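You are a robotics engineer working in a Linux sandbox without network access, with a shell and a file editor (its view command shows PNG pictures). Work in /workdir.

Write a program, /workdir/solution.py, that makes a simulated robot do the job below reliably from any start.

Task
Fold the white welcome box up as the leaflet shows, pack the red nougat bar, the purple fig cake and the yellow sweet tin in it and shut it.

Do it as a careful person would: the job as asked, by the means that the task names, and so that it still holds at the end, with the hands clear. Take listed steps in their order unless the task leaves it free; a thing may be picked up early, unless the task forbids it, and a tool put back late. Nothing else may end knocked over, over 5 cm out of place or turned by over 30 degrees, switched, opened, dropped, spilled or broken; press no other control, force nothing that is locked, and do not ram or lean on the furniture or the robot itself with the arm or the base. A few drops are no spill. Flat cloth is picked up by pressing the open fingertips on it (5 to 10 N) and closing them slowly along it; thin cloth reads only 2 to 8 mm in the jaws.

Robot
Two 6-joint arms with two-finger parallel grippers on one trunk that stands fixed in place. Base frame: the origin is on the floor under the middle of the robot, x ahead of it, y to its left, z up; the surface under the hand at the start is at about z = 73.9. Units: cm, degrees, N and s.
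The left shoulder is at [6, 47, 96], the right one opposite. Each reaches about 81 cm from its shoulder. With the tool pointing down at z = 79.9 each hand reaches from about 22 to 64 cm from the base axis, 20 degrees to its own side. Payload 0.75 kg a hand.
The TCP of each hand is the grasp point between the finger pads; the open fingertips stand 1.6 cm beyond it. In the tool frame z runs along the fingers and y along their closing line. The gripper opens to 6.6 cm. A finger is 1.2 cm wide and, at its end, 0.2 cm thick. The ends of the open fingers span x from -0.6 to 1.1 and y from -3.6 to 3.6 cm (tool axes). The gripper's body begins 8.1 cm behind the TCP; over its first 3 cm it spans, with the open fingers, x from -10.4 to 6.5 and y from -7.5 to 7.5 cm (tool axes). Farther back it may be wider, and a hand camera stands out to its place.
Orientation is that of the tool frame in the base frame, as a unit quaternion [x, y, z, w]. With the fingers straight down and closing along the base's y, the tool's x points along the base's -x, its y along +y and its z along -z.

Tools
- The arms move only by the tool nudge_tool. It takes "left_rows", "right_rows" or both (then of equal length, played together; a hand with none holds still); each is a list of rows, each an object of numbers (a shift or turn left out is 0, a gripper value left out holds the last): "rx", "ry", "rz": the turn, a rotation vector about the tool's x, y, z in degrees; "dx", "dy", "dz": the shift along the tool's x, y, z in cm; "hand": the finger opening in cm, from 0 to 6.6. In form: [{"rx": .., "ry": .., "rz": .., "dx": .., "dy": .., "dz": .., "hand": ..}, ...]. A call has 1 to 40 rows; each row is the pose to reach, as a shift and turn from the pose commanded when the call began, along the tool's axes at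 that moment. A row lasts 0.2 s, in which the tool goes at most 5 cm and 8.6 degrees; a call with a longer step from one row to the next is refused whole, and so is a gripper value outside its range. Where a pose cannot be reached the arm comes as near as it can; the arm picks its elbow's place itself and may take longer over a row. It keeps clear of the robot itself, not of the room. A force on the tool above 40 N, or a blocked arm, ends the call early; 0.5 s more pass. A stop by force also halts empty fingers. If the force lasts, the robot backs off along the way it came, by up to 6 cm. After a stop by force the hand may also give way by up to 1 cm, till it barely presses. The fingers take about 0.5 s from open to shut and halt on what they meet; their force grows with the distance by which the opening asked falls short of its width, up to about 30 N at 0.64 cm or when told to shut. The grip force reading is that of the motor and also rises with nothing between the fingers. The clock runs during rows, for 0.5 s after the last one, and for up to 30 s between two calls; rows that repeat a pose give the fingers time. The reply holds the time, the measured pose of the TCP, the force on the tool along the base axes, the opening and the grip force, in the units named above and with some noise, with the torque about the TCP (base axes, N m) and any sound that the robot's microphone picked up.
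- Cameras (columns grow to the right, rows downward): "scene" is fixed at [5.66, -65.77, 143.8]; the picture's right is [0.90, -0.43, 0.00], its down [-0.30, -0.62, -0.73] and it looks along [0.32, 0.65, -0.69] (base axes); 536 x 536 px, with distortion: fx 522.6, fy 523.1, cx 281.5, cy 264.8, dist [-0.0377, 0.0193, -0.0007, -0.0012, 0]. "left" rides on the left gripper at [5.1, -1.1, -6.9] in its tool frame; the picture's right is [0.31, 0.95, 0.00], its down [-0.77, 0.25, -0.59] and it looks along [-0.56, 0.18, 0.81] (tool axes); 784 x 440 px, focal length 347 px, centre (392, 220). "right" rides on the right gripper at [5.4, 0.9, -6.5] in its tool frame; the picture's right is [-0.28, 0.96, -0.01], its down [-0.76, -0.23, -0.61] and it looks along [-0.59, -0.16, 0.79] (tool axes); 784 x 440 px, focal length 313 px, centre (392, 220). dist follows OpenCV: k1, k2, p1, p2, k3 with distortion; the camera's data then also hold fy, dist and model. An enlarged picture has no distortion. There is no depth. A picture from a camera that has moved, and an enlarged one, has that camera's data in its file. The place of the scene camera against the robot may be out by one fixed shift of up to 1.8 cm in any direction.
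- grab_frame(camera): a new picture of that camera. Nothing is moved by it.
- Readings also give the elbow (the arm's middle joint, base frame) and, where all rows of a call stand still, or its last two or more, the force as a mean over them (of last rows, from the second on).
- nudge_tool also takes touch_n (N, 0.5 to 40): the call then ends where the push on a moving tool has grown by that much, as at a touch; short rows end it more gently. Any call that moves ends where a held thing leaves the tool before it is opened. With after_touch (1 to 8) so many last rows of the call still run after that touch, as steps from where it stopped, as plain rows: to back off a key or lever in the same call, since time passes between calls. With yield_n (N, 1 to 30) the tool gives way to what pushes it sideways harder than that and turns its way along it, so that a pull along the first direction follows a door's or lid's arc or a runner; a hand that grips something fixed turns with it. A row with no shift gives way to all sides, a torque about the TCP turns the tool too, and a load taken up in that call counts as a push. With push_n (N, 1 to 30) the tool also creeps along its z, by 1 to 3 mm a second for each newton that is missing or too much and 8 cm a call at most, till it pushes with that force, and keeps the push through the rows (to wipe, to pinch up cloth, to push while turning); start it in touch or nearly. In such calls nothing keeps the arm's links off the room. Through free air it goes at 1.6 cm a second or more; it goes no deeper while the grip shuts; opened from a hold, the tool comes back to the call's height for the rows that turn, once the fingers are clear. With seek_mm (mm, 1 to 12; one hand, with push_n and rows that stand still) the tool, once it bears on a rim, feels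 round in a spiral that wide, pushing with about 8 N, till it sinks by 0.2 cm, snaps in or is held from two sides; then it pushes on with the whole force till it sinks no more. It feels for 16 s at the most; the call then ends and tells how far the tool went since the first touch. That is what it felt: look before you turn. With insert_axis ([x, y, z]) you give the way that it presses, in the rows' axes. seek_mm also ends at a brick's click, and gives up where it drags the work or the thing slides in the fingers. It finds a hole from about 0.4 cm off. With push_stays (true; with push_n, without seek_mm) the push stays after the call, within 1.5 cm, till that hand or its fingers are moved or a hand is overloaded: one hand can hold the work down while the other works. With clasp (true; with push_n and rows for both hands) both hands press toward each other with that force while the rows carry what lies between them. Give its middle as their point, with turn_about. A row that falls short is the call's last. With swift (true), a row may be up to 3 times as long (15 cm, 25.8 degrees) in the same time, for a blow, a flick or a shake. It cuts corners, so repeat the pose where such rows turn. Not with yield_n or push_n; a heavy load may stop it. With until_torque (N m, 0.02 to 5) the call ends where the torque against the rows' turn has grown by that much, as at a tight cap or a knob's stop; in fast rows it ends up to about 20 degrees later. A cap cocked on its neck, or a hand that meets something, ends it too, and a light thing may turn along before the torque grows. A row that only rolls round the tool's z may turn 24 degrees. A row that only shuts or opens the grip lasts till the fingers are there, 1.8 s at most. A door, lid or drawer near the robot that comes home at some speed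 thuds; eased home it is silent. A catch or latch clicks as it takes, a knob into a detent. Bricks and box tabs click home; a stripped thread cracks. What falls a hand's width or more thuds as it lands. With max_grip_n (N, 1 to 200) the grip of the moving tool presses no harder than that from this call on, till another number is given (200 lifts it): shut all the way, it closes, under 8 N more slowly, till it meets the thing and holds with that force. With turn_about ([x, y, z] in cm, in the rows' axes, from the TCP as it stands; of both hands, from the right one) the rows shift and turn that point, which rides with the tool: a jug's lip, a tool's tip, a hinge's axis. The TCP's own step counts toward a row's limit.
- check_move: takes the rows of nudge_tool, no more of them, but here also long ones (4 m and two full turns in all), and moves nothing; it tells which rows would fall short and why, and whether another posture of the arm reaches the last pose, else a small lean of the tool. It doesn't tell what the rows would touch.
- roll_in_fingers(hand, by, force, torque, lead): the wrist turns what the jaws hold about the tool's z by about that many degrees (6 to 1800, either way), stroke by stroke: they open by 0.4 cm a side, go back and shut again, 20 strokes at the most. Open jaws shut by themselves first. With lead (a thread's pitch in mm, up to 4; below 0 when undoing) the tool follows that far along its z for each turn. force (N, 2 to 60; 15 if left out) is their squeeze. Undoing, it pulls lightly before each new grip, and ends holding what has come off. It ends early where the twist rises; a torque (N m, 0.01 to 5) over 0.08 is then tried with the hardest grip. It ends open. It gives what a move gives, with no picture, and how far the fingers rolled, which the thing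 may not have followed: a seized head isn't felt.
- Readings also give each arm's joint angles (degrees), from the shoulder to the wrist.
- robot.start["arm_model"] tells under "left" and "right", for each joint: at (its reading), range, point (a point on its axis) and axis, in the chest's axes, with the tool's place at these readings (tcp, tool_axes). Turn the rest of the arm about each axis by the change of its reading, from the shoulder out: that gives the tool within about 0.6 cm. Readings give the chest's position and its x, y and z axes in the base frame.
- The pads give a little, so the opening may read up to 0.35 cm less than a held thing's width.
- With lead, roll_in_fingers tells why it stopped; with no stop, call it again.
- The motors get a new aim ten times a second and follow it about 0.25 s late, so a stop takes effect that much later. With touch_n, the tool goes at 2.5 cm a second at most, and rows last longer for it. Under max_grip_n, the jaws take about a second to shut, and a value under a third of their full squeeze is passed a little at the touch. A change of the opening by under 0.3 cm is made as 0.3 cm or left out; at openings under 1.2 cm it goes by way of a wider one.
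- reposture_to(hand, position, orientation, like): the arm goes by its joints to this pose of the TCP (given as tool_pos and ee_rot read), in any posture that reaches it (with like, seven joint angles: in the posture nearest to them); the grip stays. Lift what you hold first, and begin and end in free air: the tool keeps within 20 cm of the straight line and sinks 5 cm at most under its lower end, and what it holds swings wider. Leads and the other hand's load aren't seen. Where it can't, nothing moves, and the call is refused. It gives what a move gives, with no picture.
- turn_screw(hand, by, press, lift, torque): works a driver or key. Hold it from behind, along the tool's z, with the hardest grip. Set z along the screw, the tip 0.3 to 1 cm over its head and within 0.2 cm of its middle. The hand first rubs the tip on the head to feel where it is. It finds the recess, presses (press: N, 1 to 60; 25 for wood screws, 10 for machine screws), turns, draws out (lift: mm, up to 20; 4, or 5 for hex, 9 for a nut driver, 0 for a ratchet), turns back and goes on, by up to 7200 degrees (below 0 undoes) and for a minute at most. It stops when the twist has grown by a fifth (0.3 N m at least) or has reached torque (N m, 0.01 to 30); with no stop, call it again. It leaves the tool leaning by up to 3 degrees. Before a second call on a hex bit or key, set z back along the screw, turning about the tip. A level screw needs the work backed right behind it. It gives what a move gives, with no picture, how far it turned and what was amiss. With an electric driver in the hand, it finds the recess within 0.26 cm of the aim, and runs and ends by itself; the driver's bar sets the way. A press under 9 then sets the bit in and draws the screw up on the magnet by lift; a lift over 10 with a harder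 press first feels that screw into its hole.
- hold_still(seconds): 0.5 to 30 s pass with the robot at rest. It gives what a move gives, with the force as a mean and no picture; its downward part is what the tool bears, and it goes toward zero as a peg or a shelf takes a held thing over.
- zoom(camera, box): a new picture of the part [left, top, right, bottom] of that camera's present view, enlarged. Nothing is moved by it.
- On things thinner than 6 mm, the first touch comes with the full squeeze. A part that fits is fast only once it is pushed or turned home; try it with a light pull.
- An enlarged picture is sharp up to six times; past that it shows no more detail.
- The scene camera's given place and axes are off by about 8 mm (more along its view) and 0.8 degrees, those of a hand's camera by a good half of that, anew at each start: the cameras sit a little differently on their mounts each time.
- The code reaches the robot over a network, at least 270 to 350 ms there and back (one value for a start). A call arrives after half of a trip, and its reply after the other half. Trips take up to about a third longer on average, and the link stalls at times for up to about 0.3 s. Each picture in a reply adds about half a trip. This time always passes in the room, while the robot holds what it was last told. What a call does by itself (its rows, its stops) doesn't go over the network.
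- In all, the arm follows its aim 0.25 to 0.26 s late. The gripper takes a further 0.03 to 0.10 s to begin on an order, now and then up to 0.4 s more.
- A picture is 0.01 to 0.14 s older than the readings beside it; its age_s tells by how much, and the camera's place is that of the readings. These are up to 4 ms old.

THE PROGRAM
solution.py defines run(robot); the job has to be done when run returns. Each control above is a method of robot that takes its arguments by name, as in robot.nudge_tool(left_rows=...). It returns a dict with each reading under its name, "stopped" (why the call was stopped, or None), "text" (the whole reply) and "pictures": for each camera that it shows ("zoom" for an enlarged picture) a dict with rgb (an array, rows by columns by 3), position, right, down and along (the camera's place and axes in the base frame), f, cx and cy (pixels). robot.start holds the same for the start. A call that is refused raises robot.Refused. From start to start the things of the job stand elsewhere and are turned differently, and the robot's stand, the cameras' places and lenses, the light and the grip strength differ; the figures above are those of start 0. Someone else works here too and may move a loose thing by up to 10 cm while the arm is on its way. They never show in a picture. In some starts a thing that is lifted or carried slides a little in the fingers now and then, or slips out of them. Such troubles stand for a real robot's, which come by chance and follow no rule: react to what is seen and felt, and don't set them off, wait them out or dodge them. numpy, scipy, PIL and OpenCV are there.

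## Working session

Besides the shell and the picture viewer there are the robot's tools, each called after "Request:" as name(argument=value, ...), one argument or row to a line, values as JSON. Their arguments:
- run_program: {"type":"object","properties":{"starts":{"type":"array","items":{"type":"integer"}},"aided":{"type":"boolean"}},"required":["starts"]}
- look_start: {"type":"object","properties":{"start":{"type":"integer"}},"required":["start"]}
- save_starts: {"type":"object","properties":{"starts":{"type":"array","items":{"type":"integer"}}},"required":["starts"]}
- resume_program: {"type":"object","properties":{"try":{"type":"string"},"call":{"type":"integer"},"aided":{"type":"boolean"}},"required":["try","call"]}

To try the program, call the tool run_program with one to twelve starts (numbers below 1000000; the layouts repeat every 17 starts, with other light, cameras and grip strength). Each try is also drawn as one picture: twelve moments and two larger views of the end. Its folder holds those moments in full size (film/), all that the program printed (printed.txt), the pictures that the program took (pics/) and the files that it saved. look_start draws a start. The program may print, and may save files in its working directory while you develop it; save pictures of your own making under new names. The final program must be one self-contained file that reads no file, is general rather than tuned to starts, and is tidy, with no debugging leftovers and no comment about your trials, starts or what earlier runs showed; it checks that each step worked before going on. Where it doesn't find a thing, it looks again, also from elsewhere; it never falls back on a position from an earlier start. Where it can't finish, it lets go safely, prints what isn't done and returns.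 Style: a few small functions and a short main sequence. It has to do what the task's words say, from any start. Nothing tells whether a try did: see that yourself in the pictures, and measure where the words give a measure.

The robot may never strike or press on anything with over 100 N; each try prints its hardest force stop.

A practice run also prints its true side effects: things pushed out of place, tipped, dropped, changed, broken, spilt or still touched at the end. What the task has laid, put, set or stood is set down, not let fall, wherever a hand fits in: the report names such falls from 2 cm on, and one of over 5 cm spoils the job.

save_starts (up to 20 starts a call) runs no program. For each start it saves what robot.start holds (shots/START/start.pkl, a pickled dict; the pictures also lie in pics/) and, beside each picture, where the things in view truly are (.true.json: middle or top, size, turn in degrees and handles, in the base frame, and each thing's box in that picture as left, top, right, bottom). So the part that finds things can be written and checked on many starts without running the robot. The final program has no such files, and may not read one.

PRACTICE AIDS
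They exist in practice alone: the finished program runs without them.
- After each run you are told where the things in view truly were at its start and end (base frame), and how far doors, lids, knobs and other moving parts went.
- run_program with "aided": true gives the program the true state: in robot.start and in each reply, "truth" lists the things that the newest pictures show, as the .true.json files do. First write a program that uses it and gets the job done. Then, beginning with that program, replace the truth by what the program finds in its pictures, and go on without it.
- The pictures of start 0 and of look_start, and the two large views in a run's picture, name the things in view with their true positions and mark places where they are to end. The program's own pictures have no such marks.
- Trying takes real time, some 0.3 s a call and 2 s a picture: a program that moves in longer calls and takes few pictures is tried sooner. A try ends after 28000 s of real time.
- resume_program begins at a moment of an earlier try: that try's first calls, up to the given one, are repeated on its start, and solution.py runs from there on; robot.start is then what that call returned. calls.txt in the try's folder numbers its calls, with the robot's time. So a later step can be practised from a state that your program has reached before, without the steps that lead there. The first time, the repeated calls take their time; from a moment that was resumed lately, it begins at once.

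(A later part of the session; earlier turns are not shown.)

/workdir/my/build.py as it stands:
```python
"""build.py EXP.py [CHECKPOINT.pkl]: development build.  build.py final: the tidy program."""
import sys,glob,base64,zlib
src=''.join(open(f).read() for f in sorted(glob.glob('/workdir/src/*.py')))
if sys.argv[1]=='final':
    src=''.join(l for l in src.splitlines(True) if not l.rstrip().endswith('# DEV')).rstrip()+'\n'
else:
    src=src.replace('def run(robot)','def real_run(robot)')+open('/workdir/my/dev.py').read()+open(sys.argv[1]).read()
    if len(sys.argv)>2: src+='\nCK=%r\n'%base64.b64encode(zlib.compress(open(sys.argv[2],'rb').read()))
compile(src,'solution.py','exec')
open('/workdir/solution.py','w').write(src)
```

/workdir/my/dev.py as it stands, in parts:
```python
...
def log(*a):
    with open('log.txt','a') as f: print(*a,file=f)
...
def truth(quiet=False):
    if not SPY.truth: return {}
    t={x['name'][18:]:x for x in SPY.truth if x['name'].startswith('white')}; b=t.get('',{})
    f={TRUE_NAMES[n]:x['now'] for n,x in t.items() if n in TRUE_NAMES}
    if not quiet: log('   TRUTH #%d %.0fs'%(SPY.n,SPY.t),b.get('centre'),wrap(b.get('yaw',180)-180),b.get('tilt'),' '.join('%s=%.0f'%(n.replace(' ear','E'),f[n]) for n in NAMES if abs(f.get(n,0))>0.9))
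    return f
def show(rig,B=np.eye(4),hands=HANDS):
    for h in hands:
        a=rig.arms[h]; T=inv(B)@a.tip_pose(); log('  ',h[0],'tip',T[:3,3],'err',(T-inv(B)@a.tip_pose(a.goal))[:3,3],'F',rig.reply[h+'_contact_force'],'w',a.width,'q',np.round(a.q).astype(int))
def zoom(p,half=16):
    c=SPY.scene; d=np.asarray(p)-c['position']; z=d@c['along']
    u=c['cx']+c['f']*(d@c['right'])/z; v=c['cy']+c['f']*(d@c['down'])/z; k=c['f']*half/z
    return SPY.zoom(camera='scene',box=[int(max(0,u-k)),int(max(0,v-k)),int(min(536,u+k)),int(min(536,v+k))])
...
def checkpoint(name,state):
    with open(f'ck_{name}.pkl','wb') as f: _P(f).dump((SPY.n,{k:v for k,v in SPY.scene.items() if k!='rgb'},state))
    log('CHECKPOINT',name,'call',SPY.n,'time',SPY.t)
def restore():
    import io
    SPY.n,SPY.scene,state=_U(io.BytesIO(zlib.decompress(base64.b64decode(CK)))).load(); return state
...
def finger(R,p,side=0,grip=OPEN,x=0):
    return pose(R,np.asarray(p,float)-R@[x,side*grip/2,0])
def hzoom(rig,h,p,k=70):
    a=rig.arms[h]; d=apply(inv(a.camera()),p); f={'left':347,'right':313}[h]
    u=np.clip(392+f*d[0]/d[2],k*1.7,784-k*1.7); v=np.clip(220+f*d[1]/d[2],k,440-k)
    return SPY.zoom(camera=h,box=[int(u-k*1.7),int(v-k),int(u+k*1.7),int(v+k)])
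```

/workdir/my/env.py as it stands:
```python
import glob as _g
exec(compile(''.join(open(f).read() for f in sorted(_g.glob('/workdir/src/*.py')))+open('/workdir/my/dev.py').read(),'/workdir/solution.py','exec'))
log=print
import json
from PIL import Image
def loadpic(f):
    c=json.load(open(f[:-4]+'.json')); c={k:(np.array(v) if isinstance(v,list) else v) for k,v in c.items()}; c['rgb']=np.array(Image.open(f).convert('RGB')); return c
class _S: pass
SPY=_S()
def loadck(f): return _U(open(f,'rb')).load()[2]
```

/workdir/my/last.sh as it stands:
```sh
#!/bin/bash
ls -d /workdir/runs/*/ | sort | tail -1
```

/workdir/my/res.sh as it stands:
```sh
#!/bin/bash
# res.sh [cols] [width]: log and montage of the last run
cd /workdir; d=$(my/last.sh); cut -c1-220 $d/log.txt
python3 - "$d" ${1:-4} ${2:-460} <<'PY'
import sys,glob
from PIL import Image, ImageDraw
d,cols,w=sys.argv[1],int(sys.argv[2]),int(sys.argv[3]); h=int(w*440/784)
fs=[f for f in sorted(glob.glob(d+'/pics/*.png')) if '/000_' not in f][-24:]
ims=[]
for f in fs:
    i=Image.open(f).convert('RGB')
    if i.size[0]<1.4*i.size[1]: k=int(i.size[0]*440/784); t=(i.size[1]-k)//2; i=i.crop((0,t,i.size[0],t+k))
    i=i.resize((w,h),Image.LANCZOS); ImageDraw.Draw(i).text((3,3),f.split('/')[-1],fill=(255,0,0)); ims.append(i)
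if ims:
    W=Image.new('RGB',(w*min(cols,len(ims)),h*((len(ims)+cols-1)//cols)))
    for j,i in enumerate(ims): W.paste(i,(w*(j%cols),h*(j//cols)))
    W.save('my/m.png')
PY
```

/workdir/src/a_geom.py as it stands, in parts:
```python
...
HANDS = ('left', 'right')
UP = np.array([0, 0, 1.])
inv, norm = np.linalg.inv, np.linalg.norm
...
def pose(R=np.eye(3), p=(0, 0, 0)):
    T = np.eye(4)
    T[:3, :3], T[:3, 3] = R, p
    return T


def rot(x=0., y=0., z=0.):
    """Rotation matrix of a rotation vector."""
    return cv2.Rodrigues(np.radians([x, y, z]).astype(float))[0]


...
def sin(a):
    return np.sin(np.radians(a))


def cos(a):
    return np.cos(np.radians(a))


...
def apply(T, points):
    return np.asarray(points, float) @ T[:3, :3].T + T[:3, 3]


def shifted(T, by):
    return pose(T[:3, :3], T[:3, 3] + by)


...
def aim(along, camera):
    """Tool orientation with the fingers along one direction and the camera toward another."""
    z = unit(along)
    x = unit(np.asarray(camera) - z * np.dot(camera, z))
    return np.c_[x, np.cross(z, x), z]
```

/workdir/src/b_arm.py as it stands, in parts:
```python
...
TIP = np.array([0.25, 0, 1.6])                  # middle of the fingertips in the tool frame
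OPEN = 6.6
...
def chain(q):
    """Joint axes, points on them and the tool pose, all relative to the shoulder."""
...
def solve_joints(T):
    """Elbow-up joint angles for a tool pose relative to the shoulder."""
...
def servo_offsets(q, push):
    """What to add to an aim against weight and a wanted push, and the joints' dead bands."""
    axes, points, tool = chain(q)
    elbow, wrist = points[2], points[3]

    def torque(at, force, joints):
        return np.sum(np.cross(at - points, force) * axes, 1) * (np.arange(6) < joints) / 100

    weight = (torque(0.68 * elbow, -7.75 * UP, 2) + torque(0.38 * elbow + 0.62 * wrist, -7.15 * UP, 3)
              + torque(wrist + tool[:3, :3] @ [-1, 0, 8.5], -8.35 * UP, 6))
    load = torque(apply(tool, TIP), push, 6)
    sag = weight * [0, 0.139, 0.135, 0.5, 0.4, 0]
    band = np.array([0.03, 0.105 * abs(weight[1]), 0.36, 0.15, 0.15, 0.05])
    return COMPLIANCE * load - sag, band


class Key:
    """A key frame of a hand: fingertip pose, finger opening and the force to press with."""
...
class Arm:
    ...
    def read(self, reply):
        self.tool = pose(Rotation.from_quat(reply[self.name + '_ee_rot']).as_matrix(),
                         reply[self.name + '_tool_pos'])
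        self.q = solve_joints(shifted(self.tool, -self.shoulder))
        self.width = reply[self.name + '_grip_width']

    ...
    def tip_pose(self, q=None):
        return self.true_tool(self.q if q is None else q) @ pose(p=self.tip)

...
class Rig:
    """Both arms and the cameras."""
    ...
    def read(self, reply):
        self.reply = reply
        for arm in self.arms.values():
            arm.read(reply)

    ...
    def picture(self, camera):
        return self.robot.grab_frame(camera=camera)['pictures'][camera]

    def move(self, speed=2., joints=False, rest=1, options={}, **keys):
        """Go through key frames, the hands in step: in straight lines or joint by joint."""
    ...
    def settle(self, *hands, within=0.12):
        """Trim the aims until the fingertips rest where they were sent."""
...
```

View /workdir/my/m.png

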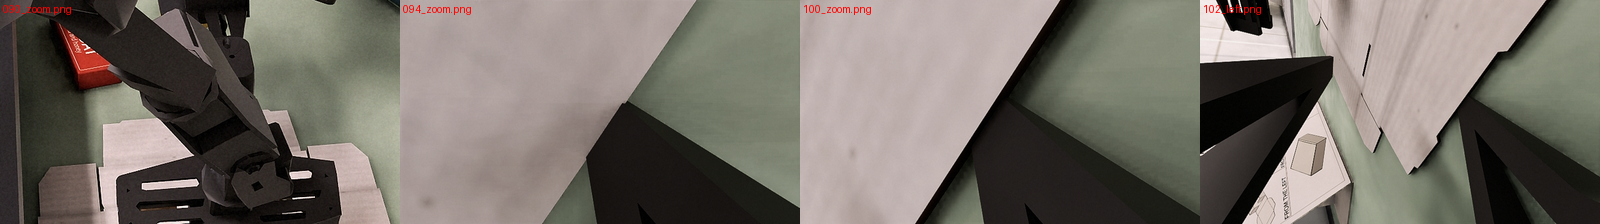

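```bash
cd /workdir && cat > my/e5.py <<'E'
def main(robot):
    rig,sv=restore(); B=sv.box; R=rig.arms['right']; L=rig.arms['left']
    def Rr(a): return rot(y=-a)@aim(-UP,[0,-1,0])
    sr=1 if Rr(0)[0,1]<0 else -1   # finger on the -X side
    P=lambda a,p,g:B@finger(Rr(a),p,sr,g)
    RL=lambda b:aim([0,-sin(b),-cos(b)],[-1,0,0]); sd=1 if RL(20)[2,1]<0 else -1
    Q=lambda b,*p:B@finger(RL(b),p,sd)
    rig.move(speed=4,joints=True,right=Key(P(-4,[7.0,-6,6],OPEN),OPEN),left=Key(Q(50,12,15,8),OPEN))
    rig.move(right=P(-4,[6.9,-6,1],OPEN),left=Q(50,12,15,1)); rig.settle(*HANDS); zoom(B[:3,3]+[8,0,0],12)
    rig.move(speed=.3,rest=2,right=[P(-4,[6.9,-6,.2],OPEN),Key(P(-4,[6.9,-6,.2],OPEN),push=[0,0,-12])],left=Q(50,12,14.8,.22))
    rig.move(rest=3,right=Key(R.tip_pose(R.goal),5.6,[0,0,-12])); show(rig,B); log(rig.reply['right_grip_force'])
    rig.move(speed=.3,right=Key(P(5,[7.3,-6,.2],5.8),5.6,[0,0,-12])); truth(); log(rig.reply['right_grip_force'])
    rig.move(speed=.6,left=Q(50,12,12.6,.22)); show(rig,B); truth(); rig.picture('left')
    rig.move(speed=.5,right=Key(P(10,[7.3,-6,.2],OPEN),OPEN,[0,0,-12])); truth()
    rig.move(speed=.5,left=Q(50,11,12.6,.3))
    checkpoint('w',(rig,sv))
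    def E(a,r=4): return Q(50,11,8.33+r*cos(a)+.2*sin(a),r*sin(a)-.2*cos(a))
    a0=10
    for a,back in ((30,8),(45,10),(60,15),(90,35),(110,50),(130,65),(150,80)):
        rig.move(speed=.8,left=[E(x) for x in np.linspace(a0,a,5)]); truth()
        rig.move(speed=.8,left=[E(x) for x in np.linspace(a,back,5)]); truth(); a0=back
        if a in (90,150): rig.picture('left'); robot.hold_still(seconds=20); truth()
    zoom(B[:3,3]+[8,0,0],16)
    checkpoint('w2',(rig,sv))
E
python3 my/build.py my/e5.py runs/008_start11/ck_cal.pkl
```

```text
(no output)
```

Request:
resume_program(
  try="008_start11",
  call=63,
  aided=true,
)

```text
start 11: the program ran to its end; ended at 231 s after 33 calls; force stops 0; side effects: gift is still touched; picture: runs/016_start11/film.png
truly, at the start (base frame, cm): white welcome box middle [31.9, -5.5, 73.8], turned -180.0 degrees; red nougat bar middle [23.4, 24.8, 74.6], turned -79.0 degrees; white welcome box inside top [31.9, -5.7, 74.0], turned -180.0 degrees; purple fig cake middle [32.1, 43.4, 74.7], turned -91.0 degrees; yellow sweet tin middle [33.0, 29.5, 74.7], turned 93.0 degrees; white welcome box left side middle [42.6, -5.5, 73.8], turned to -0.0 degrees (shut 90.0, open 0.0); white welcome box front wall middle [31.9, 5.7, 73.8], turned to -0.0 degrees (shut 90.0, open 0.0); white welcome box left front ear middle [42.6, 5.7, 73.8], turned to -0.0 degrees (shut 90.0, open 0.0); white welcome box wall top middle [31.9, 8.6, 73.8], turned to -0.0 degrees (shut 90.0, open 0.0); white welcome box back wall middle [31.9, -16.8, 73.8], turned to -0.0 degrees (shut 90.0, open 0.0); white welcome box right side middle [21.2, -5.5, 73.8], turned to -0.0 degrees (shut 90.0, open 0.0); white welcome box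 left back ear middle [42.6, -16.7, 73.8], turned to 0.0 degrees (shut 90.0, open 0.0); white welcome box inner wall middle [31.9, 11.4, 73.8], turned to -0.0 degrees (shut 90.0, open 0.0); white welcome box right front ear middle [21.2, 5.7, 73.8], turned to -0.0 degrees (shut 90.0, open 0.0); tennis ball middle [55.2, 31.5, 77.4], turned 118.0 degrees; white welcome box right back ear middle [21.2, -16.7, 73.8], turned to 0.0 degrees (shut 90.0, open 0.0)
truly, at the end (base frame, cm): white welcome box middle [31.1, -6.1, 73.8], turned -178.0 degrees; red nougat bar middle [23.4, 24.8, 74.6], turned -79.0 degrees; white welcome box inside top [31.1, -6.2, 74.0], turned -178.0 degrees; purple fig cake middle [32.1, 43.4, 74.7], turned -91.0 degrees; yellow sweet tin middle [33.0, 29.5, 74.7], turned 93.0 degrees; white welcome box left back ear middle [42.2, -16.8, 73.9], turned to 0.0 degrees (shut 90.0, open 0.0); white welcome box left side middle [41.8, -5.6, 73.9], turned to 0.0 degrees (shut 90.0, open 0.0); white welcome box left front ear middle [41.3, 5.6, 73.9], turned to -0.0 degrees (shut 90.0, open 0.0); white welcome box back wall middle [31.5, -17.3, 73.8], turned to 0.0 degrees (shut 90.0, open 0.0); white welcome box front wall middle [30.6, 5.2, 73.9], turned to -0.0 degrees (shut 90.0, open 0.0); white welcome box wall top middle [30.5, 8.0, 73.9], turned to -0.0 degrees (shut 90.0, open 0.0); white welcome box inner wall middle [30.4, 10.9, 73.9], turned to -0.0 degrees (shut 90.0, open 0.0); white welcome box left lid wing middle [41.6, -27.9, 73.9], turned to 0.0 degrees (shut 90.0, open 0.0); white welcome box lid middle [31.9, -28.0, 73.9], turned to -0.0 degrees (shut 90.0, open 0.0); white welcome box right back ear middle [20.8, -17.7, 73.9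], turned to 0.0 degrees (shut 90.0, open 0.0); white welcome box right side middle [20.3, -6.5, 73.9], turned to -0.0 degrees (shut 90.0, open 0.0)
truly, parts that move: white welcome box left side turns from 90 (shut) to 0 (open) degrees: -0 at the start, -0 to -0 on the way, 0 at the end; white welcome box front wall turns from 90 (shut) to 0 (open) degrees: -0 at the start, -0 to -0 on the way, -0 at the end; white welcome box left front ear turns from 90 (shut) to 0 (open) degrees: -0 at the start, -0 to -0 on the way, -0 at the end; white welcome box wall top turns from 90 (shut) to 0 (open) degrees: -0 at the start, -0 to -0 on the way, -0 at the end; white welcome box back wall turns from 90 (shut) to 0 (open) degrees: -0 at the start, -0 to -0 on the way, 0 at the end; white welcome box right side turns from 90 (shut) to 0 (open) degrees: -0 at the start, -0 to -0 on the way, -0 at the end; white welcome box left back ear turns from 90 (shut) to 0 (open) degrees: 0 at the start, 0 to 0 on the way, 0 at the end; white welcome box inner wall turns from 90 (shut) to 0 (open) degrees: -0 at the start, -0 to -0 on the way, -0 at the end
```

```bash
cd /workdir && my/res.sh 3 500
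```

```text
   l tip [12.3  12.56  3.02] err [ 0.3  -0.12  0.27] F [1.3, 0.9, 3.7] w 6.59 q [-30  44  96 -86  41  34]
   r tip [10.62 -5.91  0.15] err [0.43 0.09 0.18] F [-2.8, -3.0, 16.2] w 5.58 q [ 45  48  75   2  57 -48]
0.1
   TRUTH #73 146s [31.6, -5.7, 73.8] 0.0 0 
0.1
   l tip [12.54 10.87  2.82] err [0.54 0.39 0.07] F [-6.1, 4.8, 5.7] w 6.58 q [-32  46  93 -85  40  30]
   r tip [10.21 -6.2   0.57] err [ 0.02 -0.2   0.12] F [7.6, 5.0, 6.1] w 5.58 q [ 47  43  84  -6  47 -40]
   TRUTH #74 148s [31.5, -5.9, 73.8] 1.0 0 
   TRUTH #76 150s [31.2, -5.9, 73.8] 1.0 0 
CHECKPOINT w call 77 time 151.5
   TRUTH #78 154s [31.1, -6.1, 73.8] 2.0 0 
   TRUTH #79 156s [31.1, -6.1, 73.8] 2.0 0 
   TRUTH #80 158s [31.1, -6.1, 73.8] 2.0 0 
   TRUTH #81 160s [31.1, -6.1, 73.8] 2.0 0 
   TRUTH #82 163s [31.1, -6.1, 73.8] 2.0 0 
   TRUTH #83 165s [31.1, -6.1, 73.8] 2.0 0 
   TRUTH #84 168s [31.1, -6.1, 73.8] 2.0 0 
   TRUTH #85 170s [31.1, -6.1, 73.8] 2.0 0 
   TRUTH #87 192s [31.1, -6.1, 73.8] 2.0 0 
   TRUTH #88 195s [31.1, -6.1, 73.8] 2.0 0 
   TRUTH #89 197s [31.1, -6.1, 73.8] 2.0 0 
   TRUTH #90 200s [31.1, -6.1, 73.8] 2.0 0 
   TRUTH #91 203s [31.1, -6.1, 73.8] 2.0 0 
   TRUTH #92 206s [31.1, -6.1, 73.8] 2.0 0 
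   TRUTH #93 209s [31.1, -6.1, 73.8] 2.0 0 
   TRUTH #95 230s [31.1, -6.1, 73.8] 2.0 0 
CHECKPOINT w2 call 96 time 230.1
   TRUTH #96 230s [31.1, -6.1, 73.8] 2.0 0 
```

View /workdir/my/m.png

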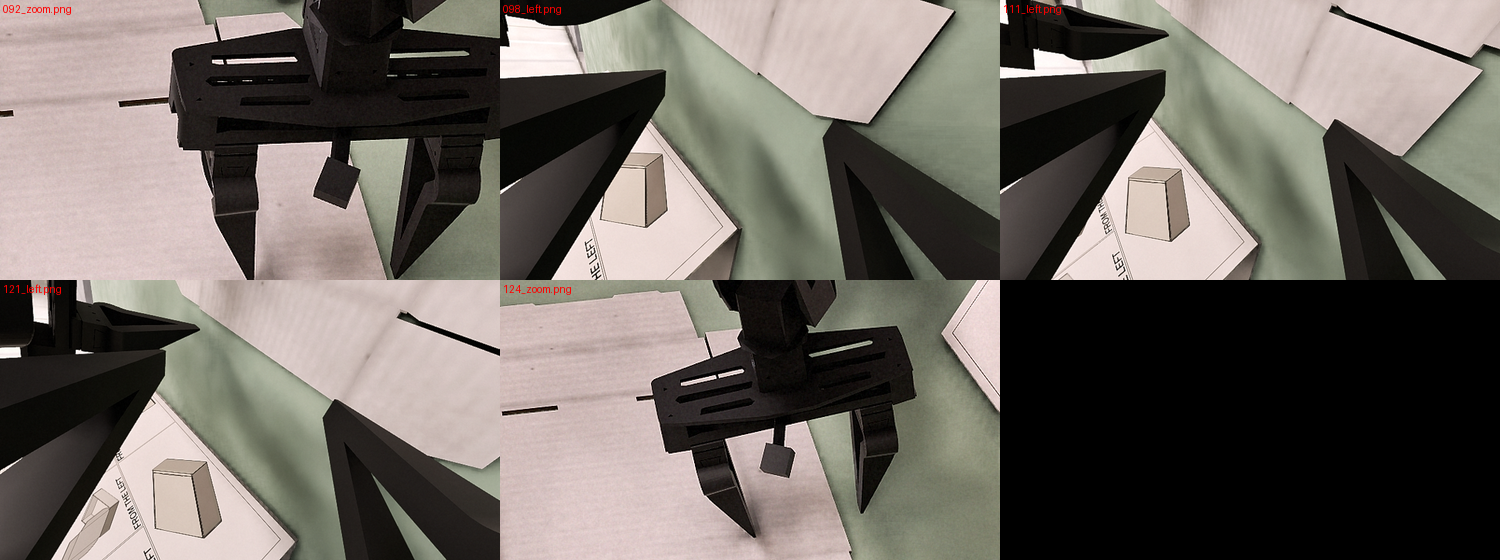

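```bash
cd /workdir && cat >> my/dev.py <<'E'
_read=Rig.read
def _logged(s,reply):
    _read(s,reply)
    with open('servo.txt','a') as f:
        for h,a in s.arms.items(): print(*np.round([h=='left',*solve_joints(shifted(a.command,-a.shoulder)),*a.q,*a.goal,*a.push,*reply[h+'_contact_force'],*reply[h+'_torque']],3),file=f)
Rig.read=_logged
def truebox(sv):
    b=[x for x in SPY.truth if x['name']=='white welcome box'][0]
    return pose(rot(z=b['yaw']-180),[*b['centre'][:2],sv.z])
E
cat > my/e3.py <<'E'
def main(robot):
    rig,sv=restore(); B=sv.box; R=rig.arms['right']
    def Rr(a): return rot(y=-a)@aim(-UP,[0,-1,0])
    sd=1 if Rr(0)[0,1]<0 else -1   # finger on the -X side
    Q=lambda a,p,g:B@finger(Rr(a),p,sd,g)
    rig.move(speed=4,joints=True,right=Key(Q(-3,[7.0,-3,6],OPEN),OPEN),left=B@pose(aim([0,-1,-.5],[-1,0,0]),[17,12,5.5]))
    zoom(B[:3,3]+[8,0,0],12); D=B[:3,3]-truebox(sv)[:3,3]; log(D)
    def st(): log('   f1',(inv(B)@R.tip_pose()@[0,-sd*R.width/2,0,1])[:3],'f2',(inv(B)@R.tip_pose()@[0,sd*R.width/2,0,1])[:3],R.width,rig.reply['right_grip_force'],rig.reply['right_contact_force'],truth(1).get('side+'),truebox(sv)[:2,3])
    for g,N in ((9,16),(15,22)):
        B=shifted(truebox(sv),D); log('GRIP',g)
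        rig.move(right=Key(Q(-5,[7.0,-3,1],OPEN),OPEN)); rig.settle('right')
        rig.move(speed=.3,rest=2,right=[Q(-5,[7.0,-3,.4],OPEN)]); st()
        rig.move(speed=.3,rest=2,right=[Key(Q(-4,[7.0,-3,.2],OPEN),push=[0,0,-N*k]) for k in (.2,.5,1)]); st()
        rig.move(rest=3,options=dict(max_grip_n=g),right=Key(R.tip_pose(R.goal),4.5,[0,0,-N])); st()
        w=R.width; x0=7+(OPEN-w)/2
        for a in (-1,2,5,8,11,14,18,24,32):
            rig.move(speed=.6,right=Key(Q(a,[x0,-3,.2],w),4.5,[0,0,-N])); st()
            if a in (2,8): hzoom(rig,'left',apply(B,[13.3,-3,.5]),36)
            if a>5 and truth(1).get('side+',9)<2: break
        rig.move(rest=3,right=Key(R.tip_pose(R.goal),OPEN,[0,0,-3])); truth()
        rig.move(right=Key(R.tip_pose(R.goal)@pose(p=[0,0,-4]),OPEN)); truth()
        if truth(1).get('side+',9)>3: break
E
python3 my/build.py my/e3.py runs/008_start11/ck_cal.pkl
```

```text
(no output)
```

Request:
resume_program(
  try="008_start11",
  call=63,
  aided=true,
)

```text
start 11: the program ran to its end; ended at 166 s after 22 calls; force stops 0; side effects: none; picture: runs/017_start11/film.png
truly, at the start (base frame, cm): white welcome box middle [31.9, -5.5, 73.8], turned -180.0 degrees; red nougat bar middle [23.4, 24.8, 74.6], turned -79.0 degrees; white welcome box inside top [31.9, -5.7, 74.0], turned -180.0 degrees; purple fig cake middle [32.1, 43.4, 74.7], turned -91.0 degrees; yellow sweet tin middle [33.0, 29.5, 74.7], turned 93.0 degrees; white welcome box left side middle [42.6, -5.5, 73.8], turned to -0.0 degrees (shut 90.0, open 0.0); white welcome box front wall middle [31.9, 5.7, 73.8], turned to -0.0 degrees (shut 90.0, open 0.0); white welcome box left front ear middle [42.6, 5.7, 73.8], turned to -0.0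 degrees (shut 90.0, open 0.0); white welcome box wall top middle [31.9, 8.6, 73.8], turned to -0.0 degrees (shut 90.0, open 0.0); white welcome box back wall middle [31.9, -16.8, 73.8], turned to -0.0 degrees (shut 90.0, open 0.0); white welcome box right side middle [21.2, -5.5, 73.8], turned to -0.0 degrees (shut 90.0, open 0.0); white welcome box left back ear middle [42.6, -16.7, 73.8], turned to 0.0 degrees (shut 90.0, open 0.0); white welcome box inner wall middle [31.9, 11.4, 73.8], turned to -0.0 degrees (shut 90.0, open 0.0); white welcome box right front ear middle [21.2, 5.7, 73.8], turned to -0.0 degrees (shut 90.0, open 0.0); tennis ball middle [55.2, 31.5, 77.4], turned 118.0 degrees; white welcome box right back ear middle [21.2, -16.7, 73.8], turned to 0.0 degrees (shut 90.0, open 0.0)
truly, at the end (base frame, cm): white welcome box middle [31.3, -5.6, 73.9], turned 179.0 degrees; red nougat bar middle [23.4, 24.8, 74.6], turned -79.0 degrees; white welcome box inside top [31.3, -5.7, 74.0], turned 179.0 degrees; purple fig cake middle [32.1, 43.4, 74.7], turned -91.0 degrees; yellow sweet tin middle [33.0, 29.5, 74.7], turned 93.0 degrees; white welcome box left side middle [42.0, -5.7, 74.0], turned to 4.4 degrees (shut 90.0, open 0.0); white welcome box left front ear middle [42.2, 5.5, 74.0], turned to 0.0 degrees (shut 90.0, open 0.0); white welcome box left back ear middle [41.8, -16.9, 74.0], turned to 0.0 degrees (shut 90.0, open 0.0); white welcome box back wall middle [31.2, -16.8, 73.9], turned to 0.0 degrees (shut 90.0, open 0.0); white welcome box front wall middle [31.5, 5.7, 73.9], turned to 0.1 degrees (shut 90.0, open 0.0); white welcome box wall top middle [31.5, 8.5, 73.9], turned to 0.0 degrees (shut 90.0, open 0.0); white welcome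 box inner wall middle [31.5, 11.4, 73.9], turned to 0.0 degrees (shut 90.0, open 0.0); white welcome box right side middle [20.6, -5.4, 73.9], turned to 0.0 degrees (shut 90.0, open 0.0); white welcome box left lid wing middle [40.7, -28.0, 73.9], turned to 0.0 degrees (shut 90.0, open 0.0); white welcome box right back ear middle [20.5, -16.6, 73.9], turned to 0.0 degrees (shut 90.0, open 0.0); white welcome box lid middle [31.0, -27.5, 73.9], turned to -0.0 degrees (shut 90.0, open 0.0)
truly, parts that move: white welcome box left side turns from 90 (shut) to 0 (open) degrees: -0 at the start, -0 to 20.6 on the way, 4.4 at the end; white welcome box front wall turns from 90 (shut) to 0 (open) degrees: -0 at the start, -0 to 0.1 on the way, 0.1 at the end; white welcome box left front ear turns from 90 (shut) to 0 (open) degrees: -0 at the start, -0 to -0 on the way, 0 at the end; white welcome box wall top turns from 90 (shut) to 0 (open) degrees: -0 at the start, -0 to -0 on the way, 0 at the end; white welcome box back wall turns from 90 (shut) to 0 (open) degrees: -0 at the start, -0 to -0 on the way, 0 at the end; white welcome box right side turns from 90 (shut) to 0 (open) degrees: -0 at the start, -0 to -0 on the way, 0 at the end; white welcome box left back ear turns from 90 (shut) to 0 (open) degrees: 0 at the start, 0 to 0 on the way, 0 at the end; white welcome box inner wall turns from 90 (shut) to 0 (open) degrees: -0 at the start, -0 to -0 on the way, 0 at the end
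```

```bash
cd /workdir && my/res.sh 3 500
```

```text
[-0.54  0.02  0.  ]
GRIP 9
   f1 [13.75 -2.91 -0.01] f2 [ 7.2  -2.91  0.53] 6.58 0.0 [-5.8, -6.2, 5.0] -0.0 [31.9 -5.5]
   f1 [13.84 -2.87 -0.04] f2 [ 7.26 -2.91  0.36] 6.59 0.7 [8.9, 9.9, 8.6] -0.0 [31.9 -5.5]
   f1 [13.28 -2.98 -0.02] f2 [ 8.01 -3.03  0.28] 5.28 8.7 [10.7, 9.3, 9.3] -0.0 [32.  -5.5]
   f1 [13.09 -3.15  0.19] f2 [ 7.95 -3.15  0.29] 5.14 8.5 [9.3, 9.7, 8.7] 2.2 [31.8 -5.6]
   f1 [12.98 -3.2   0.45] f2 [ 7.96 -3.17  0.3 ] 5.02 5.5 [10.0, 10.0, 8.7] 4.9 [31.7 -5.6]
   f1 [12.92 -3.22  0.73] f2 [ 7.93 -3.2   0.31] 5.01 9.7 [5.7, 5.0, 8.2] 8.0 [31.7 -5.6]
   f1 [12.87 -3.23  0.99] f2 [ 7.92 -3.2   0.33] 4.99 8.6 [9.0, 8.9, 8.8] 10.9 [31.7 -5.6]
   f1 [12.79 -3.25  1.26] f2 [ 7.89 -3.21  0.32] 4.99 9.1 [8.6, 9.9, 8.6] 14.0 [31.7 -5.6]
   f1 [12.69 -3.27  1.5 ] f2 [ 7.85 -3.23  0.33] 4.98 8.6 [7.9, 8.5, 9.1] 16.7 [31.7 -5.6]
   f1 [12.62 -3.26  1.81] f2 [ 7.87 -3.23  0.31] 4.98 7.6 [7.2, 8.5, 8.3] 20.6 [31.7 -5.6]
   f1 [12.19 -3.3   2.2 ] f2 [ 7.93 -3.26  0.32] 4.66 0.0 [5.4, 8.0, 8.3] 4.4 [31.7 -5.6]
   f1 [11.84 -3.27  2.78] f2 [ 7.9  -3.27  0.36] 4.62 0.1 [2.6, 6.6, 9.0] 4.4 [31.7 -5.6]
   TRUTH #84 164s [31.5, -5.5, 73.8] -1.0 0 side+=4
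   TRUTH #85 166s [31.3, -5.6, 73.9] -1.0 0 side+=4
   TRUTH #85 166s [31.3, -5.6, 73.9] -1.0 0 side+=4
```

View /workdir/my/m.png

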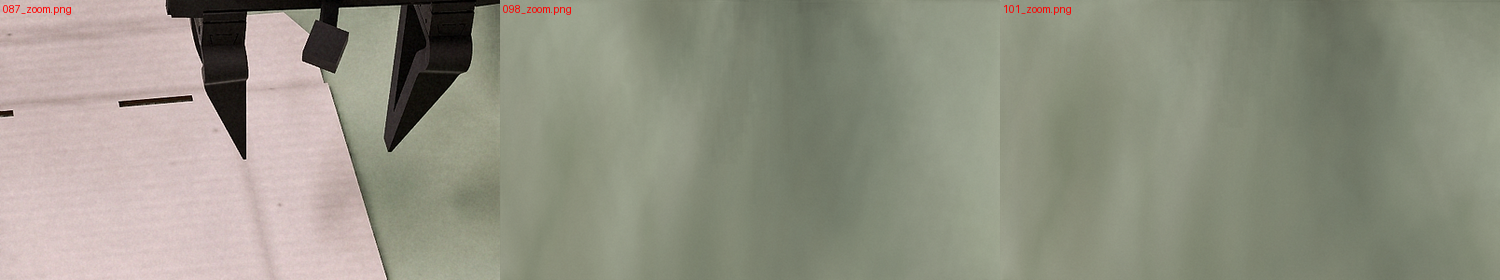

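```bash
cd /workdir && cat > my/e3.py <<'E'
def main(robot):
    rig,sv=restore(); B=sv.box; R=rig.arms['right']
    def Rr(a): return rot(y=-a)@aim(-UP,[0,-1,0])
    sd=1 if Rr(0)[0,1]<0 else -1   # finger on the -X side
    Q=lambda a,p,g:B@finger(Rr(a),p,sd,g)
    rig.move(speed=4,joints=True,right=Key(Q(-3,[7.0,-3,6],OPEN),OPEN),left=B@pose(aim([0,-1,-1],[0,0,1]),[10,20,10]))
    zoom(B[:3,3]+[8,0,0],12); D=B[:3,3]-truebox(sv)[:3,3]; log(D)
    def st(): log('   f1',(inv(B)@R.tip_pose()@[0,-sd*R.width/2,0,1])[:3],'f2',(inv(B)@R.tip_pose()@[0,sd*R.width/2,0,1])[:3],R.width,rig.reply['right_grip_force'],rig.reply['right_contact_force'],truth(1).get('side+'),truebox(sv)[:2,3])
    g,N=9,16
    for top in (18,25,35,35):
        B=shifted(truebox(sv),D); log('TOP',top)
        rig.move(right=Key(Q(-5,[7.0,-3,1],OPEN),OPEN)); rig.settle('right')
        rig.move(speed=.3,rest=2,right=[Q(-5,[7.0,-3,.4],OPEN)]+[Key(Q(-4,[7.0,-3,.2],OPEN),push=[0,0,-N*k]) for k in (.2,.5,1)])
        rig.move(rest=3,options=dict(max_grip_n=g),right=Key(R.tip_pose(R.goal),3.5,[0,0,-N])); st()
        w=R.width; x0=7+(OPEN-w)/2
        rig.move(speed=.6,right=[Key(Q(a,[x0,-3,.2],w),3.5,[0,0,-N]) for a in np.linspace(-4,top,5)]); st()
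        rig.move(rest=3,speed=.6,right=Key(Q(top,[x0,-3,.2],OPEN),OPEN,[0,0,-5])); truth()
        rig.move(speed=1,right=Key(Q(top,[x0,-3,1],OPEN),OPEN))
    rig.picture('left'); robot.hold_still(seconds=20); truth()
    checkpoint('a',(rig,sv,D))
E
python3 my/build.py my/e3.py runs/008_start11/ck_cal.pkl
```

```text
(no output)
```

Request:
resume_program(
  try="008_start11",
  call=63,
  aided=true,
)

```text
start 11: the program ran to its end; ended at 229 s after 32 calls; force stops 0; side effects: none; picture: runs/018_start11/film.png
truly, at the start (base frame, cm): white welcome box middle [31.9, -5.5, 73.8], turned -180.0 degrees; red nougat bar middle [23.4, 24.8, 74.6], turned -79.0 degrees; white welcome box inside top [31.9, -5.7, 74.0], turned -180.0 degrees; purple fig cake middle [32.1, 43.4, 74.7], turned -91.0 degrees; yellow sweet tin middle [33.0, 29.5, 74.7], turned 93.0 degrees; white welcome box left side middle [42.6, -5.5, 73.8], turned to -0.0 degrees (shut 90.0, open 0.0); white welcome box front wall middle [31.9, 5.7, 73.8], turned to -0.0 degrees (shut 90.0, open 0.0); white welcome box left front ear middle [42.6, 5.7, 73.8], turned to -0.0 degrees (shut 90.0, open 0.0); white welcome box wall top middle [31.9, 8.6, 73.8], turned to -0.0 degrees (shut 90.0, open 0.0); white welcome box back wall middle [31.9, -16.8, 73.8], turned to -0.0 degrees (shut 90.0, open 0.0); white welcome box right side middle [21.2, -5.5, 73.8], turned to -0.0 degrees (shut 90.0, open 0.0); white welcome box left back ear middle [42.6, -16.7, 73.8], turned to 0.0 degrees (shut 90.0, open 0.0); white welcome box inner wall middle [31.9, 11.4, 73.8], turned to -0.0 degrees (shut 90.0, open 0.0); white welcome box right front ear middle [21.2, 5.7,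 73.8], turned to -0.0 degrees (shut 90.0, open 0.0); tennis ball middle [55.2, 31.5, 77.4], turned 118.0 degrees; white welcome box right back ear middle [21.2, -16.7, 73.8], turned to 0.0 degrees (shut 90.0, open 0.0)
truly, at the end (base frame, cm): white welcome box middle [30.0, -5.3, 73.9], turned 177.0 degrees; red nougat bar middle [23.4, 24.8, 74.6], turned -79.0 degrees; white welcome box inside top [30.0, -5.4, 74.0], turned 177.0 degrees; purple fig cake middle [32.1, 43.4, 74.7], turned -91.0 degrees; yellow sweet tin middle [33.0, 29.5, 74.7], turned 93.0 degrees; white welcome box left side middle [40.7, -5.9, 73.9], turned to 0.0 degrees (shut 90.0, open 0.0); white welcome box left back ear middle [40.1, -17.0, 73.9], turned to 0.2 degrees (shut 90.0, open 0.0); white welcome box back wall middle [29.4, -16.5, 73.9], turned to -0.0 degrees (shut 90.0, open 0.0); white welcome box left front ear middle [41.3, 5.4, 73.9], turned to 0.1 degrees (shut 90.0, open 0.0); white welcome box inner wall middle [31.0, 11.7, 73.9], turned to -0.0 degrees (shut 90.0, open 0.0); white welcome box wall top middle [30.8, 8.8, 73.9], turned to 0.0 degrees (shut 90.0, open 0.0); white welcome box front wall middle [30.7, 5.9, 73.9], turned to 0.1 degrees (shut 90.0, open 0.0); white welcome box left lid wing middle [38.4, -28.0, 73.9], turned to 0.0 degrees (shut 90.0, open 0.0); tennis ball middle [55.2, 31.5, 77.4], turned 118.0 degrees; white welcome box right side middle [19.3, -4.7, 73.9], turned to 0.1 degrees (shut 90.0, open 0.0); white welcome box lid middle [28.8, -27.2, 73.8], turned to -0.0 degrees (shut 90.0, open 0.0)
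truly, parts that move: white welcome box left side turns from 90 (shut) to 0 (open) degrees: -0 at the start, -0 to 0.2 on the way, 0 at the end; white welcome box front wall turns from 90 (shut) to 0 (open) degrees: -0 at the start, -0 to 0.2 on the way, 0.1 at the end; white welcome box left front ear turns from 90 (shut) to 0 (open) degrees: -0 at the start, -0 to 0.1 on the way, 0.1 at the end; white welcome box wall top turns from 90 (shut) to 0 (open) degrees: -0 at the start, -0 to -0 on the way, 0 at the end; white welcome box back wall turns from 90 (shut) to 0 (open) degrees: -0 at the start, -0 to -0 on the way, -0 at the end; white welcome box right side turns from 90 (shut) to 0 (open) degrees: -0 at the start, -0 to 0.1 on the way, 0.1 at the end; white welcome box left back ear turns from 90 (shut) to 0 (open) degrees: 0 at the start, 0 to 0.2 on the way, 0.2 at the end; white welcome box inner wall turns from 90 (shut) to 0 (open) degrees: -0 at the start, -0 to -0 on the way, -0 at the end
```

```bash
cd /workdir && my/res.sh 3 500
```

```text
[-0.54  0.02  0.  ]
TOP 18
   f1 [13.23 -3.06 -0.01] f2 [ 8.1  -3.09  0.29] 5.14 6.0 [6.7, 5.9, 6.8] 0.0 [31.9 -5.5]
   f1 [11.32 -3.27  1.36] f2 [ 8.02 -3.28  0.32] 3.46 0.1 [1.8, 4.6, 9.3] 0.1 [31.7 -5.6]
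   TRUTH #74 154s [31.4, -5.5, 73.8] -1.0 0 
TOP 25
   f1 [13.09 -3.08 -0.01] f2 [ 7.96 -3.1   0.29] 5.14 5.4 [6.2, 6.1, 7.1] 0.1 [31.3 -5.4]
   f1 [11.09 -3.24  1.7 ] f2 [ 8.05 -3.25  0.33] 3.34 0.1 [2.1, 6.3, 9.0] 0.0 [31.3 -5.5]
   TRUTH #80 171s [31.0, -5.3, 73.8] -2.0 0 
TOP 35
   f1 [13.11 -2.96  0.01] f2 [ 8.03 -3.    0.31] 5.09 5.8 [10.3, 10.0, 6.7] 0.0 [30.9 -5.3]
   f1 [10.75 -3.15  2.3 ] f2 [ 7.88 -3.18  0.35] 3.47 0.1 [-1.7, -0.7, 12.6] 0.0 [30.7 -5.3]
   TRUTH #86 188s [30.6, -5.3, 73.9] -2.0 0 
TOP 35
   f1 [12.58 -3.36  0.01] f2 [ 8.37 -3.34  0.3 ] 4.22 8.8 [2.5, 1.2, 10.5] -0.0 [30.1 -5.4]
   f1 [11.22 -3.27  2.34] f2 [ 8.29 -3.3   0.33] 3.55 0.0 [-3.2, -3.9, 22.1] -0.0 [30.1 -5.4]
   TRUTH #92 206s [30.0, -5.3, 73.9] -3.0 0 
   TRUTH #95 229s [30.0, -5.3, 73.9] -3.0 0 
CHECKPOINT a call 95 time 228.9
   TRUTH #95 229s [30.0, -5.3, 73.9] -3.0 0 
```

View /workdir/my/m.png

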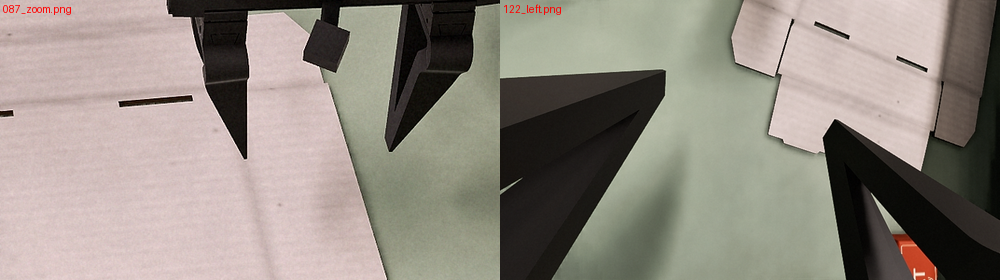

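```bash
cd /workdir && cat > my/comp.py <<'E'
exec(open('my/env.py').read())
import glob,sys
D=np.concatenate([np.loadtxt(f) for f in glob.glob('runs/*/servo.txt')]); print(D.shape)
rows=[]
for d in D:
    qc,q,goal,push,F,T=d[1:7],d[7:13],d[13:19],d[19:22],d[22:25],d[25:28]
    ax,pt,tool=chain(q)
    tau=-(np.sum(np.cross(tool[:3,3]-pt,F)*ax,1)/100+ax@T)
    off,band=servo_offsets(q,np.zeros(3))
    load=np.sum(np.cross(apply(tool,TIP)-pt,push)*ax,1)/100
    rows.append([qc-q,tau,off,load,goal-q])
rows=np.array(rows); ok=abs(rows[:,0]).max(1)<15; rows=rows[ok]; D=D[ok]
for j in range(6):
    A=np.c_[rows[:,1,j],rows[:,2,j],np.ones(len(rows))]; y=rows[:,0,j]
    c=np.linalg.lstsq(A,y,rcond=None)[0]; print(j,np.round(c,3).tolist(),'rms',np.std(y-A@c).round(3),'tau range',rows[:,1,j].min().round(2),rows[:,1,j].max().round(2))
k=np.flatnonzero(D[:,0]==0)[:14]
for i in k: print(D[i,19:22],'tau',rows[i,1],'want',rows[i,3],'miss',rows[i,4])
E
python3 my/comp.py
```

```text
(96, 28)
0 [-0.045, 0.0, 0.026] rms 0.173 tau range -1.23 1.74
1 [0.106, 1.216, 0.729] rms 0.405 tau range -3.17 9.82
2 [0.175, -1.898, -1.152] rms 0.191 tau range -4.17 7.29
3 [0.092, 2.354, -0.009] rms 0.171 tau range -0.75 0.87
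4 [-0.002, -0.593, 0.025] rms 0.23 tau range -2.71 3.22
5 [1.735, 0.0, 0.127] rms 0.289 tau range -0.11 0.15
[0. 0. 0.] tau [-0.07 -0.89 -3.46 -0.01 -2.49 -0.03] want [0. 0. 0. 0. 0. 0.] miss [  3.42   8.62  -8.48   0.14   0.21 -10.74]
[0. 0. 0.] tau [ 0.01 -0.76 -3.62  0.11 -2.62  0.02] want [0. 0. 0. 0. 0. 0.] miss [-0.05 -0.05 -0.   -0.18  0.34 -0.04]
[0. 0. 0.] tau [ 0.59 -1.06 -3.88  0.28 -2.66 -0.03] want [0. 0. 0. 0. 0. 0.] miss [-0.2  -0.06  0.08  0.22  0.32 -0.39]
[0. 0. 0.] tau [-0.19 -0.58 -3.24  0.1  -2.34  0.01] want [0. 0. 0. 0. 0. 0.] miss [-0.   -0.21 -0.41 -0.17 -0.08  0.32]
[0. 0. 0.] tau [-0.21 -2.33  0.19 -0.15  1.   -0.04] want [0. 0. 0. 0. 0. 0.] miss [-0.05 -0.04  0.21  0.23 -0.19 -0.09]
[0. 0. 0.] tau [-0.06  0.73 -1.79  0.1  -1.91  0.01] want [0. 0. 0. 0. 0. 0.] miss [-0.   -0.06  0.46  0.23 -0.18 -0.07]
[  0.   0. -16.] tau [-0.06  7.3   6.81  0.09  2.62 -0.01] want [ 0.    8.56  4.2  -0.06 -0.   -0.  ] miss [0.03 0.1  0.24 0.26 0.18 0.26]
[  0.   0. -16.] tau [0.7  7.8  7.24 0.24 2.74 0.14] want [ 0.    8.56  4.2  -0.05  0.01 -0.  ] miss [ 0.14  0.2  -0.01  0.38  0.45  0.48]
[  0.   0. -16.] tau [ 0.09  6.93  6.58 -0.19  2.29  0.05] want [0.   8.53 4.24 0.02 0.1  0.  ] miss [ 0.42  0.11 -0.03 -0.38  0.05  0.59]
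[  0.   0. -16.] tau [ 0.37  7.01  6.89 -0.05  2.44 -0.04] want [0.   8.52 4.3  0.13 0.21 0.  ] miss [ 0.44  0.11 -0.02 -0.47 -0.12  0.36]
[  0.   0. -16.] tau [ 0.5   5.88  4.96  0.05  1.66 -0.08] want [0.   8.51 4.35 0.24 0.32 0.01] miss [ 0.39  0.23 -0.24 -0.38  0.04  0.28]
[  0.   0. -16.] tau [ 0.43  6.68  6.52  0.13  2.2  -0.07] want [0.   8.5  4.4  0.34 0.39 0.01] miss [ 0.4   0.16 -0.08 -0.47 -0.19  0.39]
[  0.   0. -16.] tau [-0.07  6.65  6.71  0.17  2.33 -0.05] want [0.   8.49 4.44 0.46 0.45 0.01] miss [ 0.27  0.17 -0.12 -0.16 -0.24  0.01]
[  0.   0. -16.] tau [ 0.16  6.58  6.33  0.32  2.04 -0.03] want [0.   8.47 4.46 0.56 0.48 0.01] miss [ 0.3   0.11  0.04 -0.44 -0.53  0.22]
```

```bash
cd /workdir && python3 - <<'E'
s=open('src/b_arm.py').read()
s=s.replace("0.105 * abs(weight[1])","0.105 * abs(weight[1] - load[1])")
open('src/b_arm.py','w').write(s)
E
cat > my/e3.py <<'E'
def main(robot):
    rig,sv=restore(); B=sv.box; R=rig.arms['right']
    def Rr(a): return rot(y=-a)@aim(-UP,[0,-1,0])
    sd=1 if Rr(0)[0,1]<0 else -1   # finger on the -X side
    Q=lambda a,p,g:B@finger(Rr(a),p,sd,g)
    rig.move(speed=4,joints=True,right=Key(Q(-3,[7.0,-3,6],OPEN),OPEN),left=B@pose(aim([0,-1,-1],[0,0,1]),[10,12,10]))
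    zoom(B[:3,3]+[8,0,0],12); D=B[:3,3]-truebox(sv)[:3,3]; log(D)
    def st(): log('   f1',(inv(B)@R.tip_pose()@[0,-sd*R.width/2,0,1])[:3],'f2',(inv(B)@R.tip_pose()@[0,sd*R.width/2,0,1])[:3],R.width,rig.reply['right_grip_force'],rig.reply['right_contact_force'],truth(1).get('side+'),truebox(sv)[:2,3])
    N=20
    for top in (25,30,35):
        B=shifted(truebox(sv),D); log('TOP',top); a0=truth(1).get('side+',0)
        rig.move(right=Key(Q(-4,[7.0,-3,1],OPEN),OPEN)); rig.settle('right')
        rig.move(speed=.3,rest=1,right=[Q(-3.5,[7.0,-3,.3],OPEN)]+[Key(Q(-3.5,[7.0,-3,.3],OPEN),push=[0,0,-N*k]) for k in (.2,.5,1)])
        w0=5.15*cos(a0)+.7
        rig.move(rest=2,right=Key(Q(-3.5,[7.3,-3,.3],w0+.15),w0,[0,0,-N])); st()
        for ts in ((.1,.2,.3,.4,.5),(.6,.7,.8,.9,1)):
            rig.move(speed=.6,right=[Key(Q(-3.5+t*(top+3.5),[7.3+.5*t,-3,.3],w0+.2-t),w0-1.1*t,[0,0,-N]) for t in ts]); st()
        rig.move(rest=3,speed=.6,right=Key(Q(top,[7.7,-3,.3],OPEN),OPEN,[0,0,-5])); truth()
        rig.move(speed=1,right=Key(Q(top,[7.5,-3,1],OPEN),OPEN))
    rig.picture('left'); robot.hold_still(seconds=20); truth()
    checkpoint('a',(rig,sv,D))
E
python3 my/build.py my/e3.py runs/008_start11/ck_cal.pkl
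```

```text
(no output)
```

Request:
resume_program(
  try="008_start11",
  call=63,
  aided=true,
)

```text
start 11: the program ran to its end; ended at 200 s after 27 calls; force stops 0; side effects: none; picture: runs/019_start11/film.png
truly, at the start (base frame, cm): white welcome box middle [31.9, -5.5, 73.8], turned -180.0 degrees; red nougat bar middle [23.4, 24.8, 74.6], turned -79.0 degrees; white welcome box inside top [31.9, -5.7, 74.0], turned -180.0 degrees; purple fig cake middle [32.1, 43.4, 74.7], turned -91.0 degrees; yellow sweet tin middle [33.0, 29.5, 74.7], turned 93.0 degrees; white welcome box left side middle [42.6, -5.5, 73.8], turned to -0.0 degrees (shut 90.0, open 0.0); white welcome box front wall middle [31.9, 5.7, 73.8], turned to -0.0 degrees (shut 90.0, open 0.0); white welcome box left front ear middle [42.6, 5.7, 73.8], turned to -0.0 degrees (shut 90.0, open 0.0); white welcome box wall top middle [31.9, 8.6, 73.8], turned to -0.0 degrees (shut 90.0, open 0.0); white welcome box back wall middle [31.9, -16.8, 73.8], turned to -0.0 degrees (shut 90.0, open 0.0); white welcome box right side middle [21.2, -5.5, 73.8], turned to -0.0 degrees (shut 90.0, open 0.0); white welcome box left back ear middle [42.6, -16.7, 73.8], turned to 0.0 degrees (shut 90.0, open 0.0); white welcome box inner wall middle [31.9, 11.4, 73.8], turned to -0.0 degrees (shut 90.0, open 0.0); white welcome box right front ear middle [21.2, 5.7, 73.8], turned to -0.0 degrees (shut 90.0, open 0.0); tennis ball middle [55.2, 31.5, 77.4], turned 118.0 degrees; white welcome box right back ear middle [21.2, -16.7, 73.8], turned to 0.0 degrees (shut 90.0, open 0.0)
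truly, at the end (base frame, cm): white welcome box middle [31.2, -5.8, 73.9], turned 179.0 degrees; red nougat bar middle [23.4, 24.8, 74.6], turned -79.0 degrees; white welcome box inside top [31.2, -5.9, 74.0], turned 179.0 degrees; purple fig cake middle [32.1, 43.4, 74.7], turned -91.0 degrees; yellow sweet tin middle [33.0, 29.5, 74.7], turned 93.0 degrees; white welcome box left side middle [41.9, -5.9, 74.3], turned to 10.8 degrees (shut 90.0, open 0.0); white welcome box left back ear middle [41.7, -17.0, 74.3], turned to 0.0 degrees (shut 90.0, open 0.0); white welcome box left front ear middle [42.0, 5.4, 74.3], turned to 0.0 degrees (shut 90.0, open 0.0); white welcome box back wall middle [31.1, -17.0, 73.9], turned to 0.1 degrees (shut 90.0, open 0.0); white welcome box wall top middle [31.3, 8.4, 73.9], turned to -0.0 degrees (shut 90.0, open 0.0); white welcome box front wall middle [31.3, 5.5, 73.9], turned to 0.1 degrees (shut 90.0, open 0.0); white welcome box inner wall middle [31.4, 11.2, 73.9], turned to -0.0 degrees (shut 90.0, open 0.0); white welcome box left lid wing middle [40.6, -28.1, 73.9], turned to 0.0 degrees (shut 90.0, open 0.0); white welcome box right side middle [20.5, -5.6, 73.9], turned to 0.0 degrees (shut 90.0, open 0.0); white welcome box lid middle [30.9, -27.7, 73.9], turned to -0.1 degrees (shut 90.0, open 0.0); white welcome box right back ear middle [20.4, -16.8, 73.9], turned to 0.1 degrees (shut 90.0, open 0.0)
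truly, parts that move: white welcome box left side turns from 90 (shut) to 0 (open) degrees: -0 at the start, -0 to 24.7 on the way, 10.8 at the end; white welcome box front wall turns from 90 (shut) to 0 (open) degrees: -0 at the start, -0 to 0.1 on the way, 0.1 at the end; white welcome box left front ear turns from 90 (shut) to 0 (open) degrees: -0 at the start, -0 to -0 on the way, 0 at the end; white welcome box wall top turns from 90 (shut) to 0 (open) degrees: -0 at the start, -0 to -0 on the way, -0 at the end; white welcome box back wall turns from 90 (shut) to 0 (open) degrees: -0 at the start, -0 to 0.1 on the way, 0.1 at the end; white welcome box right side turns from 90 (shut) to 0 (open) degrees: -0 at the start, -0 to -0 on the way, 0 at the end; white welcome box left back ear turns from 90 (shut) to 0 (open) degrees: 0 at the start, 0 to 0 on the way, 0 at the end; white welcome box inner wall turns from 90 (shut) to 0 (open) degrees: -0 at the start, -0 to -0 on the way, -0 at the end
```

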